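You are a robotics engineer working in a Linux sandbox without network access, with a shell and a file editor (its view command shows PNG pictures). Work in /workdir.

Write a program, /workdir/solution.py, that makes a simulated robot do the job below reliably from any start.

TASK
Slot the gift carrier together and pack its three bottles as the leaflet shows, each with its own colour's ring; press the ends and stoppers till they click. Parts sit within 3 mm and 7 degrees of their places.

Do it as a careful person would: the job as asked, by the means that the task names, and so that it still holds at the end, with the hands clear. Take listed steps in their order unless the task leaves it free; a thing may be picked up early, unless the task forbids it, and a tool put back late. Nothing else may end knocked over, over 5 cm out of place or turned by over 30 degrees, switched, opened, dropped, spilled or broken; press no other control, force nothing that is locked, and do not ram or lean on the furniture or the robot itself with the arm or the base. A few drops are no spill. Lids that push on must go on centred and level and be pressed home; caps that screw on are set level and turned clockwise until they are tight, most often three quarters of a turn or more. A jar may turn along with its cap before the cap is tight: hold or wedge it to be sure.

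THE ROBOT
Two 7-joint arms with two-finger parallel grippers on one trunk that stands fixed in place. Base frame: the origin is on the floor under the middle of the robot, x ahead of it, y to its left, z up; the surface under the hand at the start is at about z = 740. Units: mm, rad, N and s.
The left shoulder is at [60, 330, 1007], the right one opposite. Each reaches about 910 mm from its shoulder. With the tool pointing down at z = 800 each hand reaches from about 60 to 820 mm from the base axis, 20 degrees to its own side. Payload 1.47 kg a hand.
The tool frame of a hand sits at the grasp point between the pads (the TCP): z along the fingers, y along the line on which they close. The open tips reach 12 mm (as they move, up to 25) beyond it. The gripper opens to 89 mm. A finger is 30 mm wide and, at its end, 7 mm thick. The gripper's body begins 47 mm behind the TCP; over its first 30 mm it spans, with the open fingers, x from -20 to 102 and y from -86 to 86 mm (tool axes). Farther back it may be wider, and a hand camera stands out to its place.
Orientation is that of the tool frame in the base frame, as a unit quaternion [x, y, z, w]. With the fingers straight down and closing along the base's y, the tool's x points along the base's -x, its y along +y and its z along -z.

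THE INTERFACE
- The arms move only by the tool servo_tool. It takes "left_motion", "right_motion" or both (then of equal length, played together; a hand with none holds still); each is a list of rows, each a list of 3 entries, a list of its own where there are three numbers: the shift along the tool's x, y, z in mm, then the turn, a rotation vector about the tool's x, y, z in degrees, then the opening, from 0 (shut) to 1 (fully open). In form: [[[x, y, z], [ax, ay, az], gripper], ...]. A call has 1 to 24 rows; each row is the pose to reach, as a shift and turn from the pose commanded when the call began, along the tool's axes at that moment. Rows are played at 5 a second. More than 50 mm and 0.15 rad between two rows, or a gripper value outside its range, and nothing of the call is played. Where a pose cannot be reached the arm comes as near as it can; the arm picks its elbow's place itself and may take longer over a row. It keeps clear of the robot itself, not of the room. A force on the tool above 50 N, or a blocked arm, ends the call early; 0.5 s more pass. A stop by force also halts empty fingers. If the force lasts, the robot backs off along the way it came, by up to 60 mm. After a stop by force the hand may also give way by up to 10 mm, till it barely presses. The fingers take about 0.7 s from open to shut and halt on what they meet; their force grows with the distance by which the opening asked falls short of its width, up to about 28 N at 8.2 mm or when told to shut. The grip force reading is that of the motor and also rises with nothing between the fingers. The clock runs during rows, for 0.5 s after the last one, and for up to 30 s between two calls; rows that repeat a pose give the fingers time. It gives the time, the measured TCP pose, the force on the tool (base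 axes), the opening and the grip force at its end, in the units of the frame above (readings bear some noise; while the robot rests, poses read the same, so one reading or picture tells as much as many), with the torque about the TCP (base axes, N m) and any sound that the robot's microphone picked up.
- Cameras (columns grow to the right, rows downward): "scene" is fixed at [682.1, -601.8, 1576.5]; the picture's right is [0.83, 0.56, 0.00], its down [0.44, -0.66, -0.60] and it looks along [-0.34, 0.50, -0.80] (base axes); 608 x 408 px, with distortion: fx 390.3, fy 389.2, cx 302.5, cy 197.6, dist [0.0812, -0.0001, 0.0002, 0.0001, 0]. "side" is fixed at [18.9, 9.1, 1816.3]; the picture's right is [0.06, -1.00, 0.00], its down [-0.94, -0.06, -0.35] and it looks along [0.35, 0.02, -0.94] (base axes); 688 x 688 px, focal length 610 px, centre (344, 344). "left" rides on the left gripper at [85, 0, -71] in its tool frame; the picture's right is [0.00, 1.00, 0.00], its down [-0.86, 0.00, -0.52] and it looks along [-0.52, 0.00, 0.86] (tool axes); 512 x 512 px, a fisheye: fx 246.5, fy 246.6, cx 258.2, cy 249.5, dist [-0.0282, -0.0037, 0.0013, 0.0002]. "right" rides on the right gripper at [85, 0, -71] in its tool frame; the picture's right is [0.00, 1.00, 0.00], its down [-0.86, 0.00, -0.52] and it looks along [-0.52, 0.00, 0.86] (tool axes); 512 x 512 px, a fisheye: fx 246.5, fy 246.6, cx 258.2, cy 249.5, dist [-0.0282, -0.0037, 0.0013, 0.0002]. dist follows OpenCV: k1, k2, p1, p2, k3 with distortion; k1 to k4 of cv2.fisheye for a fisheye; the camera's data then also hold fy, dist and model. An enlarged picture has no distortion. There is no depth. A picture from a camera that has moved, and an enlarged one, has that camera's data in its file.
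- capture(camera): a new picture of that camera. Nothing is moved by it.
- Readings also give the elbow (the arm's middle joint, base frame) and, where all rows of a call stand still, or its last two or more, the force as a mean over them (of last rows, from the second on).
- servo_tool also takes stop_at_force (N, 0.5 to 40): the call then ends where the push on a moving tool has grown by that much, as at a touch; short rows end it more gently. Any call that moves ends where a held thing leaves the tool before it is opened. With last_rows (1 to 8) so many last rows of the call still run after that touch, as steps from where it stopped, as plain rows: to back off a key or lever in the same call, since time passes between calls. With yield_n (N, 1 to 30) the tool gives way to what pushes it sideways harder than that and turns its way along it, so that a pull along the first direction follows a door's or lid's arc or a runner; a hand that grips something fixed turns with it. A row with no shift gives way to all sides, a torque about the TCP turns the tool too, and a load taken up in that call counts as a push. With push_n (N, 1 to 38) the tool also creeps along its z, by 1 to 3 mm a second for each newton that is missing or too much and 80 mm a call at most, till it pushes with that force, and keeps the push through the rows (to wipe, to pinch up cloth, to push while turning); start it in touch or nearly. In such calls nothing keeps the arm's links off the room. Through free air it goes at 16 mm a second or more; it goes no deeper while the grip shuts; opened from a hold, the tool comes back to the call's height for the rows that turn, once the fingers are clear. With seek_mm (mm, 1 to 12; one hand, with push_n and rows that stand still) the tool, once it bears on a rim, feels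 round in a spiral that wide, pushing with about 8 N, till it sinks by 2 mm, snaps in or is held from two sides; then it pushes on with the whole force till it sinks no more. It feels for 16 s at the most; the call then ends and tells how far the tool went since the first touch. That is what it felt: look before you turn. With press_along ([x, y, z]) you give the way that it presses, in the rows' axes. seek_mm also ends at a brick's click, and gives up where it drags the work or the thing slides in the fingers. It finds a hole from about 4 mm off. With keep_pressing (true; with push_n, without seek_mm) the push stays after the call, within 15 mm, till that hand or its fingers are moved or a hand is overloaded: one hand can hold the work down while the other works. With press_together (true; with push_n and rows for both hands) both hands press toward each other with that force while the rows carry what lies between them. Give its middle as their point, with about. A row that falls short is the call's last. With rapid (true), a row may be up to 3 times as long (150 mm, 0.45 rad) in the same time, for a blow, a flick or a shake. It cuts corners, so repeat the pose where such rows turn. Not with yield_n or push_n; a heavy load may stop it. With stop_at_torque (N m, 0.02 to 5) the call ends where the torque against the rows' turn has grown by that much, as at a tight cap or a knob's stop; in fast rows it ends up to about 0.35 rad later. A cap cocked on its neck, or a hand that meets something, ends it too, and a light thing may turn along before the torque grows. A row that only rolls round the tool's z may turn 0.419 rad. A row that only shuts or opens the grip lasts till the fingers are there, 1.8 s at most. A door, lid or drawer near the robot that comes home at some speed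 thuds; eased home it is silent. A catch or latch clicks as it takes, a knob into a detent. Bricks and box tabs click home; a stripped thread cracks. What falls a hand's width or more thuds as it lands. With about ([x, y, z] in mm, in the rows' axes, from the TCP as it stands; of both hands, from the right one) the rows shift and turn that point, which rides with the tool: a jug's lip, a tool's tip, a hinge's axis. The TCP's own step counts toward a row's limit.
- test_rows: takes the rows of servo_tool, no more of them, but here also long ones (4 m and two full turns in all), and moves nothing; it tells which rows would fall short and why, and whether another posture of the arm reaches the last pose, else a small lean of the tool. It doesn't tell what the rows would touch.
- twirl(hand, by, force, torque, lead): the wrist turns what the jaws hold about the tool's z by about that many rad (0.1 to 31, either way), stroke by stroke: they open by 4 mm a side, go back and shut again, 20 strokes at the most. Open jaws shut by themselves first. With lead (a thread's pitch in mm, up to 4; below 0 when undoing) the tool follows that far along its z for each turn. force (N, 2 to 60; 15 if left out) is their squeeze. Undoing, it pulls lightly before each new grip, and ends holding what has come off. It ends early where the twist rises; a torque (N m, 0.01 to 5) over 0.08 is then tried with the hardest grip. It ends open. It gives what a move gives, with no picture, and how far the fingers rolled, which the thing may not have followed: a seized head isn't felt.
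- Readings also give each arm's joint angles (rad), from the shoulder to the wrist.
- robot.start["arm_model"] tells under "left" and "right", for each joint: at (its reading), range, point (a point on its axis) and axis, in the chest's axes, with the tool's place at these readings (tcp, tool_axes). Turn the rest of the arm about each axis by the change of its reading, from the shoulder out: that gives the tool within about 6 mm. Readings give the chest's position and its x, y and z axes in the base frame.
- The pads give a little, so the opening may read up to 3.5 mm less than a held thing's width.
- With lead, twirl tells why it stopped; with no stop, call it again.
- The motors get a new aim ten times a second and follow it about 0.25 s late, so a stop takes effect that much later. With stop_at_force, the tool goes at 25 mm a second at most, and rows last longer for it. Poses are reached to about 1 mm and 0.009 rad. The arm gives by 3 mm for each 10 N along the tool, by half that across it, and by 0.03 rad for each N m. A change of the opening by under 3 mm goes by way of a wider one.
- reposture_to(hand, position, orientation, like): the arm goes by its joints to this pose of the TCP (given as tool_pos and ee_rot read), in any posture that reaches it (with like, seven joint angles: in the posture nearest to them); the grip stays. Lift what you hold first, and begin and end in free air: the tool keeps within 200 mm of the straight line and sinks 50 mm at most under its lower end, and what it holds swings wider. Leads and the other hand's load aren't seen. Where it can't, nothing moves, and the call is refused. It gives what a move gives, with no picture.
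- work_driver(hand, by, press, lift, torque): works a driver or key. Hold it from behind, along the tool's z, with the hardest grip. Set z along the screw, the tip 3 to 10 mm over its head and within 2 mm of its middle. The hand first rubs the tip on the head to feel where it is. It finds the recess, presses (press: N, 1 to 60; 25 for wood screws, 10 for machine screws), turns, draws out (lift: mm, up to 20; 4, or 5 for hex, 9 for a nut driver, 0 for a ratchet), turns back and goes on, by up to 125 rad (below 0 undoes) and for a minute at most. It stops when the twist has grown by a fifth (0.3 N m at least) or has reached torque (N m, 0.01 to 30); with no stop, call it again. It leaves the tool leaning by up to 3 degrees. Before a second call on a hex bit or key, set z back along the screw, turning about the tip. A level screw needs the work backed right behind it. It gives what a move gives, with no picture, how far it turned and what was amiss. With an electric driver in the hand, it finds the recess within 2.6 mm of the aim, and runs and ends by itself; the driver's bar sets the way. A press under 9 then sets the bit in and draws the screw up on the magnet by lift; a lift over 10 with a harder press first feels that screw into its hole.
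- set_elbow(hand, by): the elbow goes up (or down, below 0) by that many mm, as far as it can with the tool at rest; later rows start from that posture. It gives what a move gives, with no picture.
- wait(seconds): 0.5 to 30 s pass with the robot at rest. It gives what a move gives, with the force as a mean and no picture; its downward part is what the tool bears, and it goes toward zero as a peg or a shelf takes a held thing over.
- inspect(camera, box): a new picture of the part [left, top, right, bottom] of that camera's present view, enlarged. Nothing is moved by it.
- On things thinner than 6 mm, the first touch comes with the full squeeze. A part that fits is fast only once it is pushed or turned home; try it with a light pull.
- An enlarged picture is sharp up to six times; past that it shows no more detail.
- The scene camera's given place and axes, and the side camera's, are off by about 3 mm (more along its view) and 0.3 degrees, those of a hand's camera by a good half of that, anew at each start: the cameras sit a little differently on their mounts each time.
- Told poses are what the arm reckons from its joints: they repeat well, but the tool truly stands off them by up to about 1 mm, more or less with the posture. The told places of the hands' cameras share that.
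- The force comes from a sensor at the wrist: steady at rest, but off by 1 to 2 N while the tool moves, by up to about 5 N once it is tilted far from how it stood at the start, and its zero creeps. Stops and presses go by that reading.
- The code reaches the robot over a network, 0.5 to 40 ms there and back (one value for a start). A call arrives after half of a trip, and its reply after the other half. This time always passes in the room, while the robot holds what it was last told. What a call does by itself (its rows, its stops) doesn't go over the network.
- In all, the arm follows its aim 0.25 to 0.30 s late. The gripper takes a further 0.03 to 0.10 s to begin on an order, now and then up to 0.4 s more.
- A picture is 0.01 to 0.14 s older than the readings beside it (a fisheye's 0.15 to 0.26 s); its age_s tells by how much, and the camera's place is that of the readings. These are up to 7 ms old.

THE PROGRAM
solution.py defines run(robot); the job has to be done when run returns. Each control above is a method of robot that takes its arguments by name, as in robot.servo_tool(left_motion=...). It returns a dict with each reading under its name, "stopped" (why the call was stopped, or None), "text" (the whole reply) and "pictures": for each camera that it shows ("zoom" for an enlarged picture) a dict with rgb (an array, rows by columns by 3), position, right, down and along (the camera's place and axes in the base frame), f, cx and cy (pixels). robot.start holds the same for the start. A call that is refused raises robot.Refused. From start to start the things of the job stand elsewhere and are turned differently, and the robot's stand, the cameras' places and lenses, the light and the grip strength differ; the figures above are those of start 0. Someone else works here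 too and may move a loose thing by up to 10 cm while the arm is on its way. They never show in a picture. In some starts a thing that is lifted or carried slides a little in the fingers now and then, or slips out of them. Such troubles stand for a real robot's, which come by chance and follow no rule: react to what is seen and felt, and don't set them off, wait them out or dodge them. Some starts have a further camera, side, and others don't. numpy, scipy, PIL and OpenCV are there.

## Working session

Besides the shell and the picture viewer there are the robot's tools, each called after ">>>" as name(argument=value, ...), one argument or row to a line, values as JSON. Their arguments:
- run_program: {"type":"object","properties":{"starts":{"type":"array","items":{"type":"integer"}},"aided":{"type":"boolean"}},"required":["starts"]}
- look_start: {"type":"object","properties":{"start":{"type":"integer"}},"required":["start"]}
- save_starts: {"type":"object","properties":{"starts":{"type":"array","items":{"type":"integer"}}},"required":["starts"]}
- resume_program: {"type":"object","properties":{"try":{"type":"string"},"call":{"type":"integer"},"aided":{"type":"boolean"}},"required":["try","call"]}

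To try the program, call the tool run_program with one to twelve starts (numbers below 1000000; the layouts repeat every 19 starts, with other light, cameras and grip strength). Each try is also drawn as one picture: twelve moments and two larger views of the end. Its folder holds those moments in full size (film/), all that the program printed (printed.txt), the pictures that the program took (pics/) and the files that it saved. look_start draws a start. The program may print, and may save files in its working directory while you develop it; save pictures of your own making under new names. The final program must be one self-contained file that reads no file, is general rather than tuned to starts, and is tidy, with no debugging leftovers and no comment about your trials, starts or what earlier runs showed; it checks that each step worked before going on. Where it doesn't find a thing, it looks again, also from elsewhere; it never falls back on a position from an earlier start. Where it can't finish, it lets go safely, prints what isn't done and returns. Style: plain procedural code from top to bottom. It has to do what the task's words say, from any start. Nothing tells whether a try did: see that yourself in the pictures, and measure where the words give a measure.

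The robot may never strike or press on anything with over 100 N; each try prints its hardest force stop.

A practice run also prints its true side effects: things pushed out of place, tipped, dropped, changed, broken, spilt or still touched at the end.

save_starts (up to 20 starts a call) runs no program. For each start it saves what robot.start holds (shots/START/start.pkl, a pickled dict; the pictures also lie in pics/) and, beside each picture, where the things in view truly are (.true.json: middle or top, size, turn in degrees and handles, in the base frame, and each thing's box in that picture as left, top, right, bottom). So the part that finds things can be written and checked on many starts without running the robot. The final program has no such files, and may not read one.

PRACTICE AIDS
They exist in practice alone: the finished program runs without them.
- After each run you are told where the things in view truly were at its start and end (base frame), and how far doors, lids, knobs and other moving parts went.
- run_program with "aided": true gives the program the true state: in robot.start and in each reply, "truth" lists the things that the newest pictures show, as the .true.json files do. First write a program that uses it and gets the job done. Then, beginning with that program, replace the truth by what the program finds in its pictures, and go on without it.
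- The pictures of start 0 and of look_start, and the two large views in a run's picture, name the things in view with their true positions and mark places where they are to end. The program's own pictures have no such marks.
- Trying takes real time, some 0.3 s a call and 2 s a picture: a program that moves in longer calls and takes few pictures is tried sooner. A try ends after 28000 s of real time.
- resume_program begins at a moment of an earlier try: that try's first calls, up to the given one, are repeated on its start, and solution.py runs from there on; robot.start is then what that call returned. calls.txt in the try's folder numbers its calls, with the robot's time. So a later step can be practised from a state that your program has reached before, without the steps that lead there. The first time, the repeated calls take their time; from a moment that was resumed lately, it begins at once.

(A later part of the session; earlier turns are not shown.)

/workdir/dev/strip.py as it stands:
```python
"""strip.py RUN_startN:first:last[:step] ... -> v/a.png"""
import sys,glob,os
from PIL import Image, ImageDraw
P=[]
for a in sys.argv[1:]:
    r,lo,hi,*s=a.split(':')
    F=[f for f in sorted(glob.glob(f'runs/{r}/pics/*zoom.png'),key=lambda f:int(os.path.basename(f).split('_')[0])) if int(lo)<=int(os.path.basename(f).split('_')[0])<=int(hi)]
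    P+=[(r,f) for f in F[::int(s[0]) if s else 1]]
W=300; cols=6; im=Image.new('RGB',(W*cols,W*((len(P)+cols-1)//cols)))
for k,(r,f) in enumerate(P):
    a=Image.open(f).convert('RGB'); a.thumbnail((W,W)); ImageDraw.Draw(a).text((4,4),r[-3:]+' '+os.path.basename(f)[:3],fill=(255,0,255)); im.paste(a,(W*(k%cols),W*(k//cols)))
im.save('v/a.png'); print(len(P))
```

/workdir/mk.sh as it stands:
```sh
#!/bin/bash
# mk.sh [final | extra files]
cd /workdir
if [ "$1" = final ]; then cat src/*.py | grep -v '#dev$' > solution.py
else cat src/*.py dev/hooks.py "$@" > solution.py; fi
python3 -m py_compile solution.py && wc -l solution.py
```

View /workdir/v/a.png

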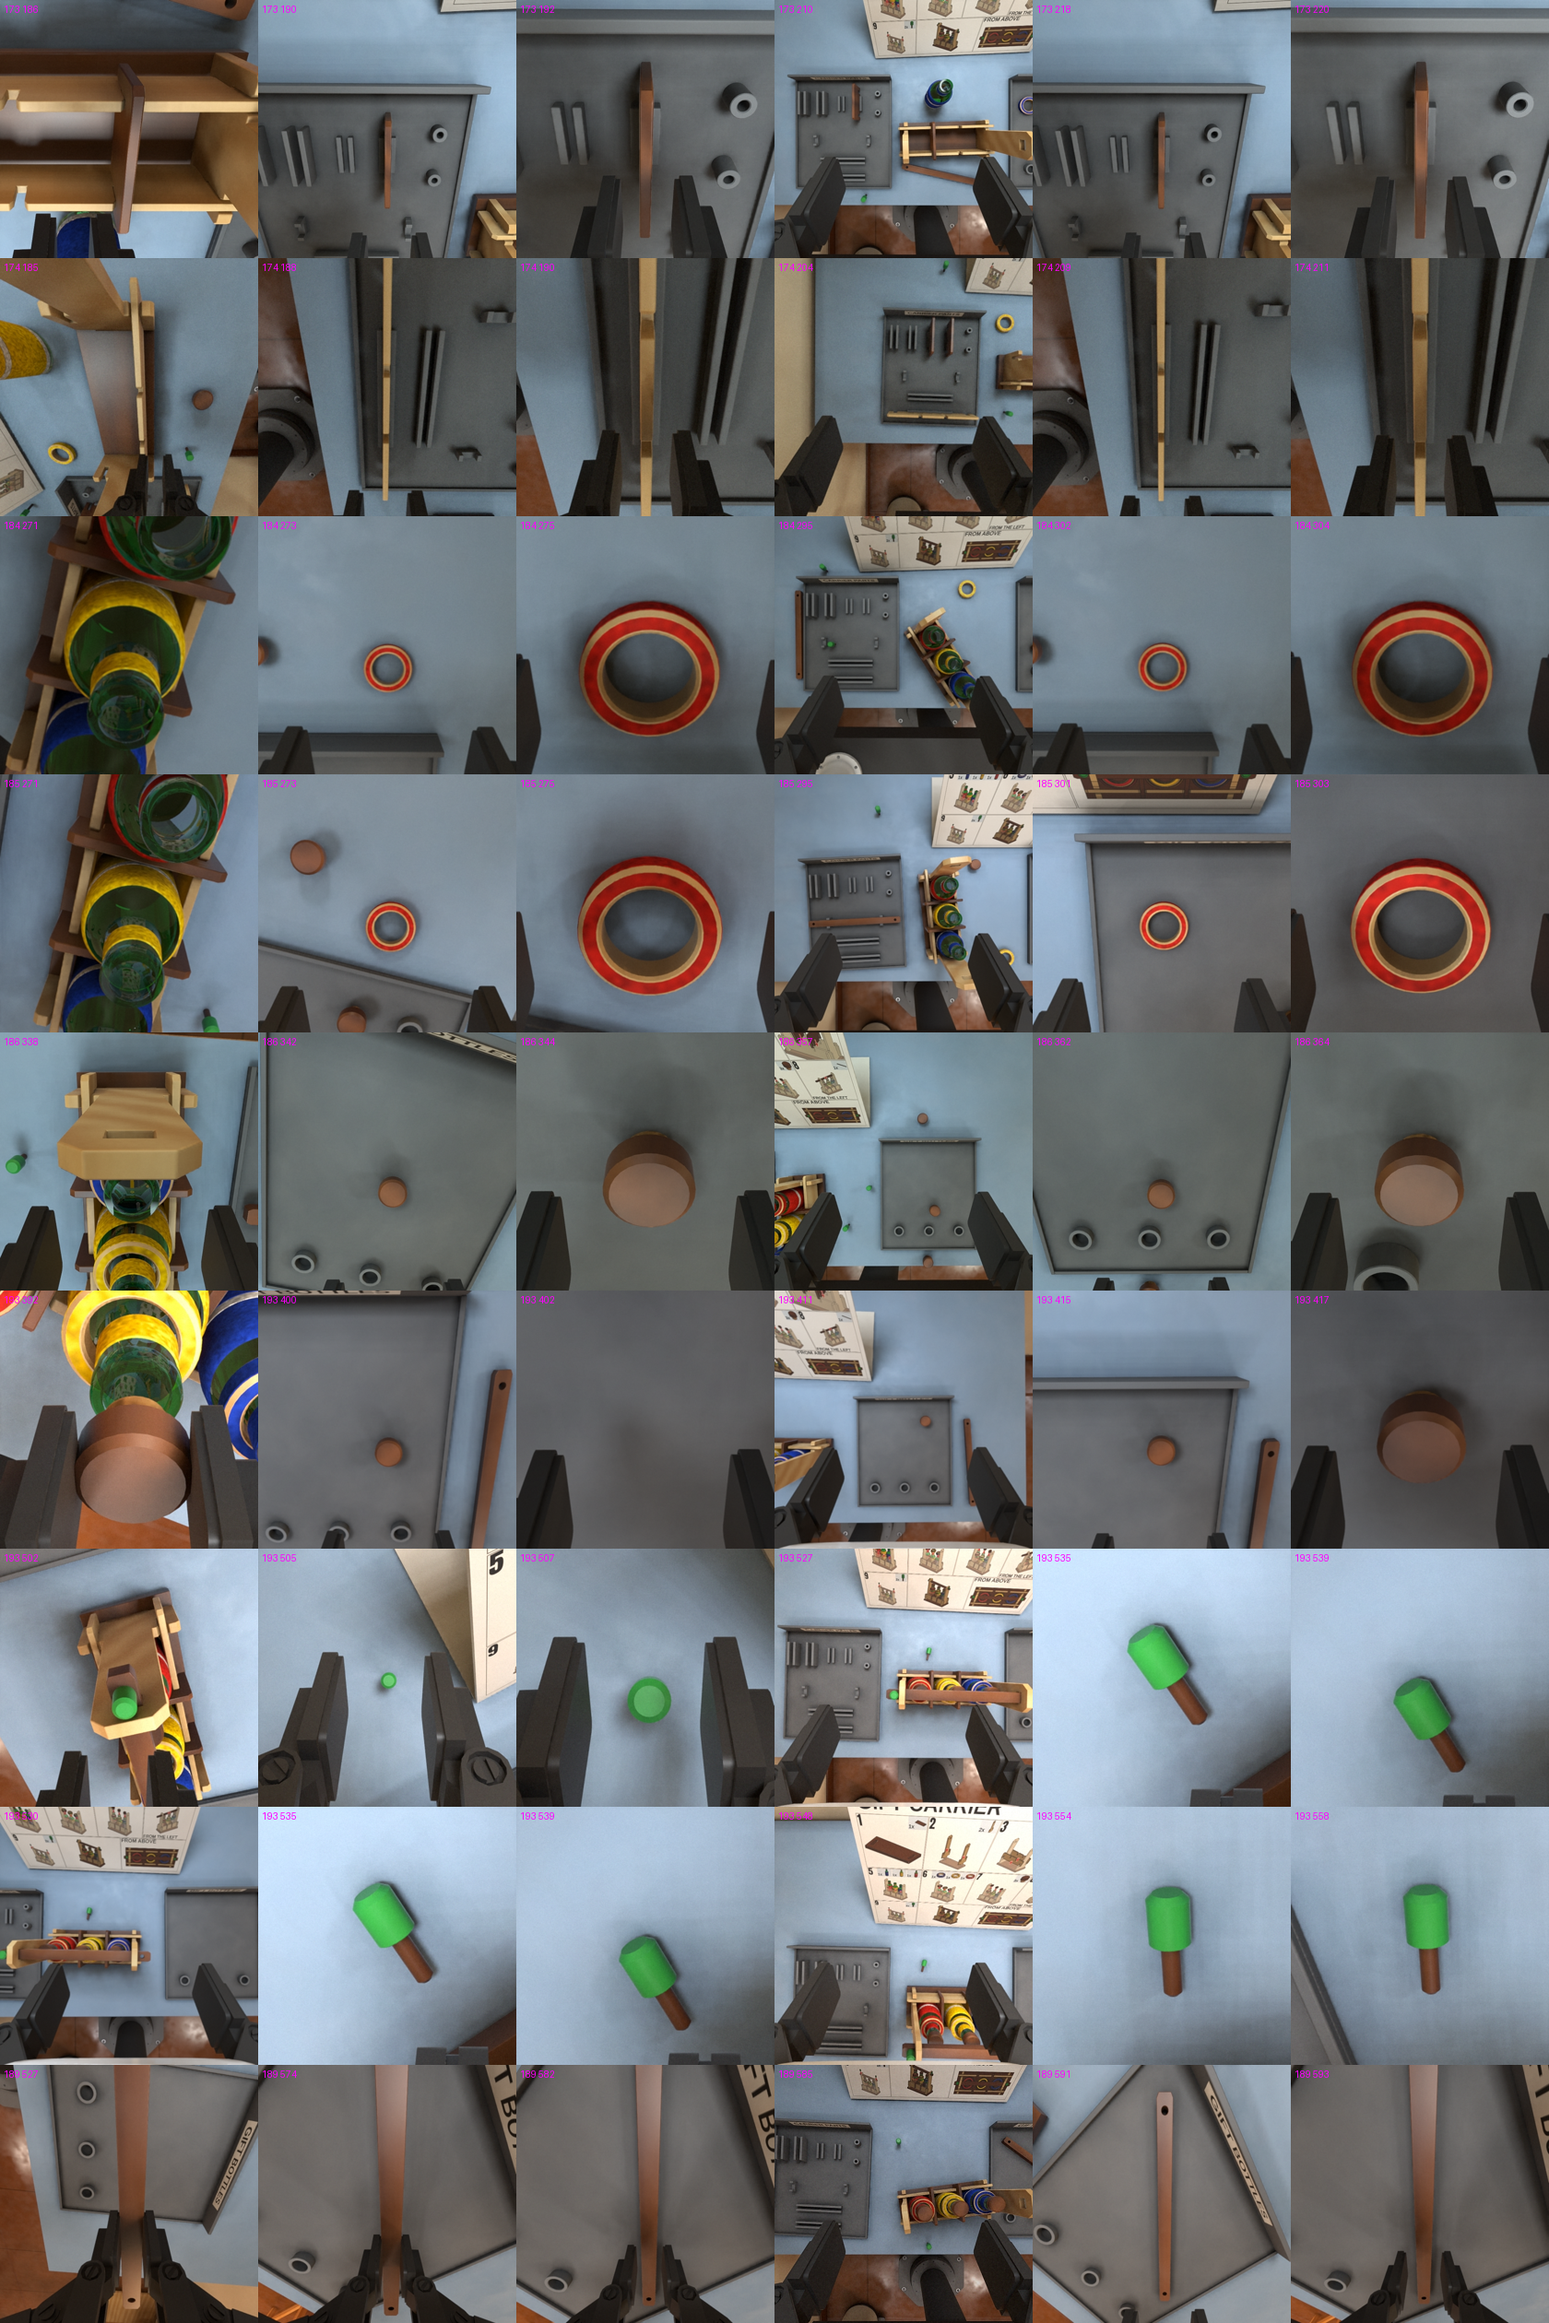

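```bash
cd /workdir && python3 dev/strip.py 045_start189:455:580 045_start189:595:650 044_start181:405:470; sed -n 403,513p src/f_work.py
```

```text
26
def tipping(home, out, share=1.0):
    """How a bar that sticks out that far turns about the near hole when it is let go."""
    hole = home @ shift(94.5 * np.sign(out), 0, 6)
    angle = np.interp(abs(out), [30, 31, 70, 92, 97], [0, -4, -5, -6.2, 6.2])
    return hole @ turn(y=share * angle * np.sign(out)) @ inverse(hole)


def feel_for_hole(cell, hand, home, out):
    """Feels the held bar into the hole whose rim its tip meets when it sticks out that far."""
    grip, tail = cell["held"][hand]["grip"], np.sign(out)
    axes = np.array([home[:3, 1], home[:3, 2], -tail * home[:3, 0]])
    tip = carry(inverse(grip), (-120 * tail, 0, 6))
    return feel_in(cell, hand, home @ shift(out) @ grip, tip, axes, (1.8, 0.5, 3.0, 4.5), 8, 4)


def slide_bar(cell, hand, home, out):
    """Slides the held bar along till it sticks out that far; True if it does."""
    bar = cell["held"][hand]
    for _ in range(3):
        to_go = out - sticks_out(bar, home)
        if abs(to_go) > 0.3 and still_held(cell, hand):
            move(cell, hand, shift(*to_go * home[:3, 0]) @ cell["aim"][hand], stride=5.0, stop_at_force=4.5)
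    return abs(out - sticks_out(bar, home)) < 2 and still_held(cell, hand)


def start_bar(cell, hand, seat, tail):
    """Looks at the carrier and the held bar, and feels its tip into the near end; True once it is in."""
    bar, floor = cell["held"][hand], of_kind(cell["things"], "floor")[0]
    for _ in range(3):
        if not fly(cell, hand, floor["pose"] @ seat @ shift(90 * tail, 0, 50) @ bar["grip"]):
            break
        view = look(cell, hand)
        if not sight_carrier(cell, view, 2.5):
            break
        sight_held(cell, hand, view)
        home = floor["pose"] @ seat
        if not fly(cell, hand, home @ shift(BAR_CLEAR * tail) @ bar["grip"]):
            break
        sight_held(cell, hand, look(cell, hand))
        if still_held(cell, hand) and feel_for_hole(cell, hand, home, 219 * tail):
            return True
        if not slide_bar(cell, hand, home, BAR_CLEAR * tail):
            break
    return False


def advance_bar(cell, hand, home):
    """Slides the held bar half-way in, or from there on till it is centred, and lets go of it."""
    bar = cell["held"][hand]
    out = sticks_out(bar, home)
    tail, through = np.sign(out), abs(out) < 25
    if 25 <= abs(out) <= BAR_HALFWAY + 4:
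        through = slide_bar(cell, hand, home, 35 * tail) and feel_for_hole(cell, hand, home, 30 * tail)
    slide_bar(cell, hand, home, 0.0 if through else BAR_HALFWAY * tail)
    out = sticks_out(bar, home)
    log('   bar out', round(out, 1), through)  #dev
    if still_held(cell, hand):
        move(cell, hand, tipping(home, out, 0.75) @ cell["aim"][hand], stop_at_force=5)
    let_go(cell, hand, "set")
    bar["pose"] = tipping(home, out) @ home @ shift(out)


def sight_threaded(cell, bar, seat, views, least):
    """Measures how far the bar sticks out of the holes; True if the views show it in them."""
    home, trials = of_kind(cell["things"], "floor")[0]["pose"] @ seat, []
    believed = sticks_out(bar, home)
    for out in believed + np.arange(-30, 31, 6):
        bar["pose"], free = tipping(home, out) @ home @ shift(out), abs(out) > 30
        hole = bar["pose"] @ shift(94.5 * np.sign(out) - out, 0, 6)
        met = measure([bar], views, cell["things"], (2.0, 0.3, 0.3, 0.2, 0.05 + 0.15 * free, 0.1 + 1.5 * free), hole)
        trials.append((met - abs(out - believed) / 400, bar["pose"]))
    met, pose = max(trials, key=lambda trial: trial[0])
    bar["pose"] = pose if met > least else trials[5][1]
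    log(f'   threaded v{views[-1]["n"]}', np.array([t[0] for t in trials]), at(bar), told(cell, bar)); shot(cell, views[-1])  #dev
    return met > least


def fit_bar(cell, hand, seat, tail):
    """Threads the held bar through both ends; True once it has been let go and is seen to lie centred."""
    bar, floor, above = cell["held"][hand], of_kind(cell["things"], "floor")[0], shift(z=42)
    if not start_bar(cell, hand, seat, tail):
        return False
    bar["seat"] = seat
    for patience in np.linspace(0.6, 2.0, 7):
        if cell["held"][hand]:
            advance_bar(cell, hand, floor["pose"] @ seat)
        plan = plan_regrip(cell, bar, floor["pose"] @ seat)
        if not plan:
            break
        log('  REGRIP', brief(plan))  #dev
        hand, cell["opening"][plan["hand"]] = plan["hand"], plan["opening"]
        if not travel(cell, hand, above @ bar["pose"] @ plan["grip"]):
            continue
        view = look(cell, hand)
        if not (sight_carrier(cell, view, 1.0) and sight_threaded(cell, bar, seat, [view], 0.78)):
            if sight_threaded(cell, bar, seat, find_carrier(cell) or [view], 0.6):
                continue
            find_again(cell, bar)
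            break
        home = floor["pose"] @ seat
        out = sticks_out(bar, home)
        log('   bar seen out', round(out, 2))  #dev
        if abs(out) < patience:
            return True
        if shut_on(cell, bar, plan, above):
            move(cell, hand, inverse(tipping(home, out)) @ cell["aim"][hand], stop_at_force=6)
    if cell["held"][hand]:
        advance_bar(cell, hand, floor["pose"] @ seat)
    return False
```

View /workdir/v/a.png

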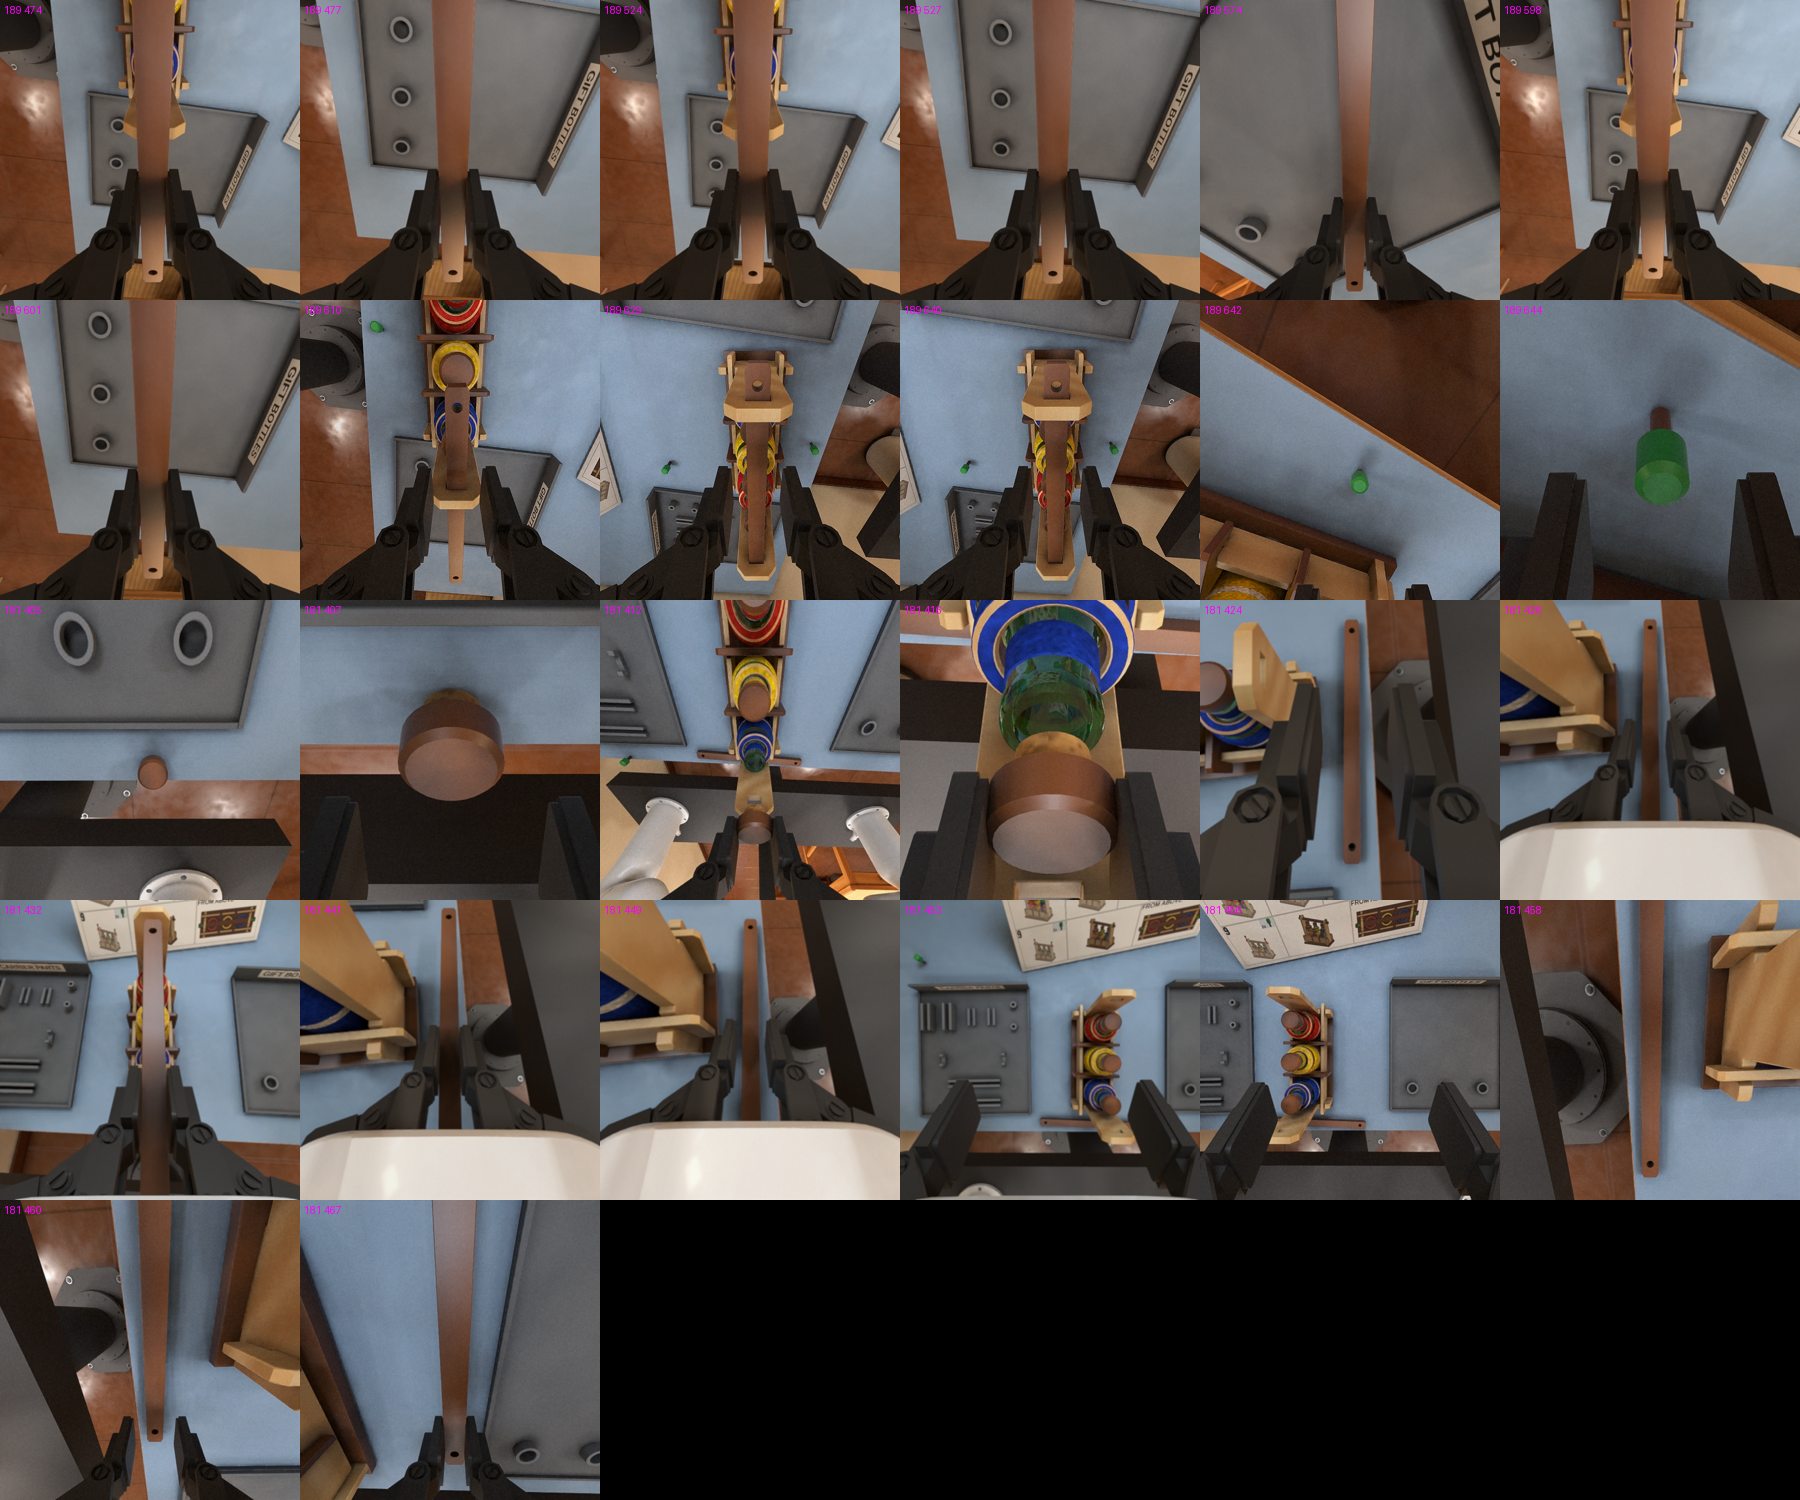

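```bash
cd /workdir && ./mk.sh
```

```text
2461 solution.py
```

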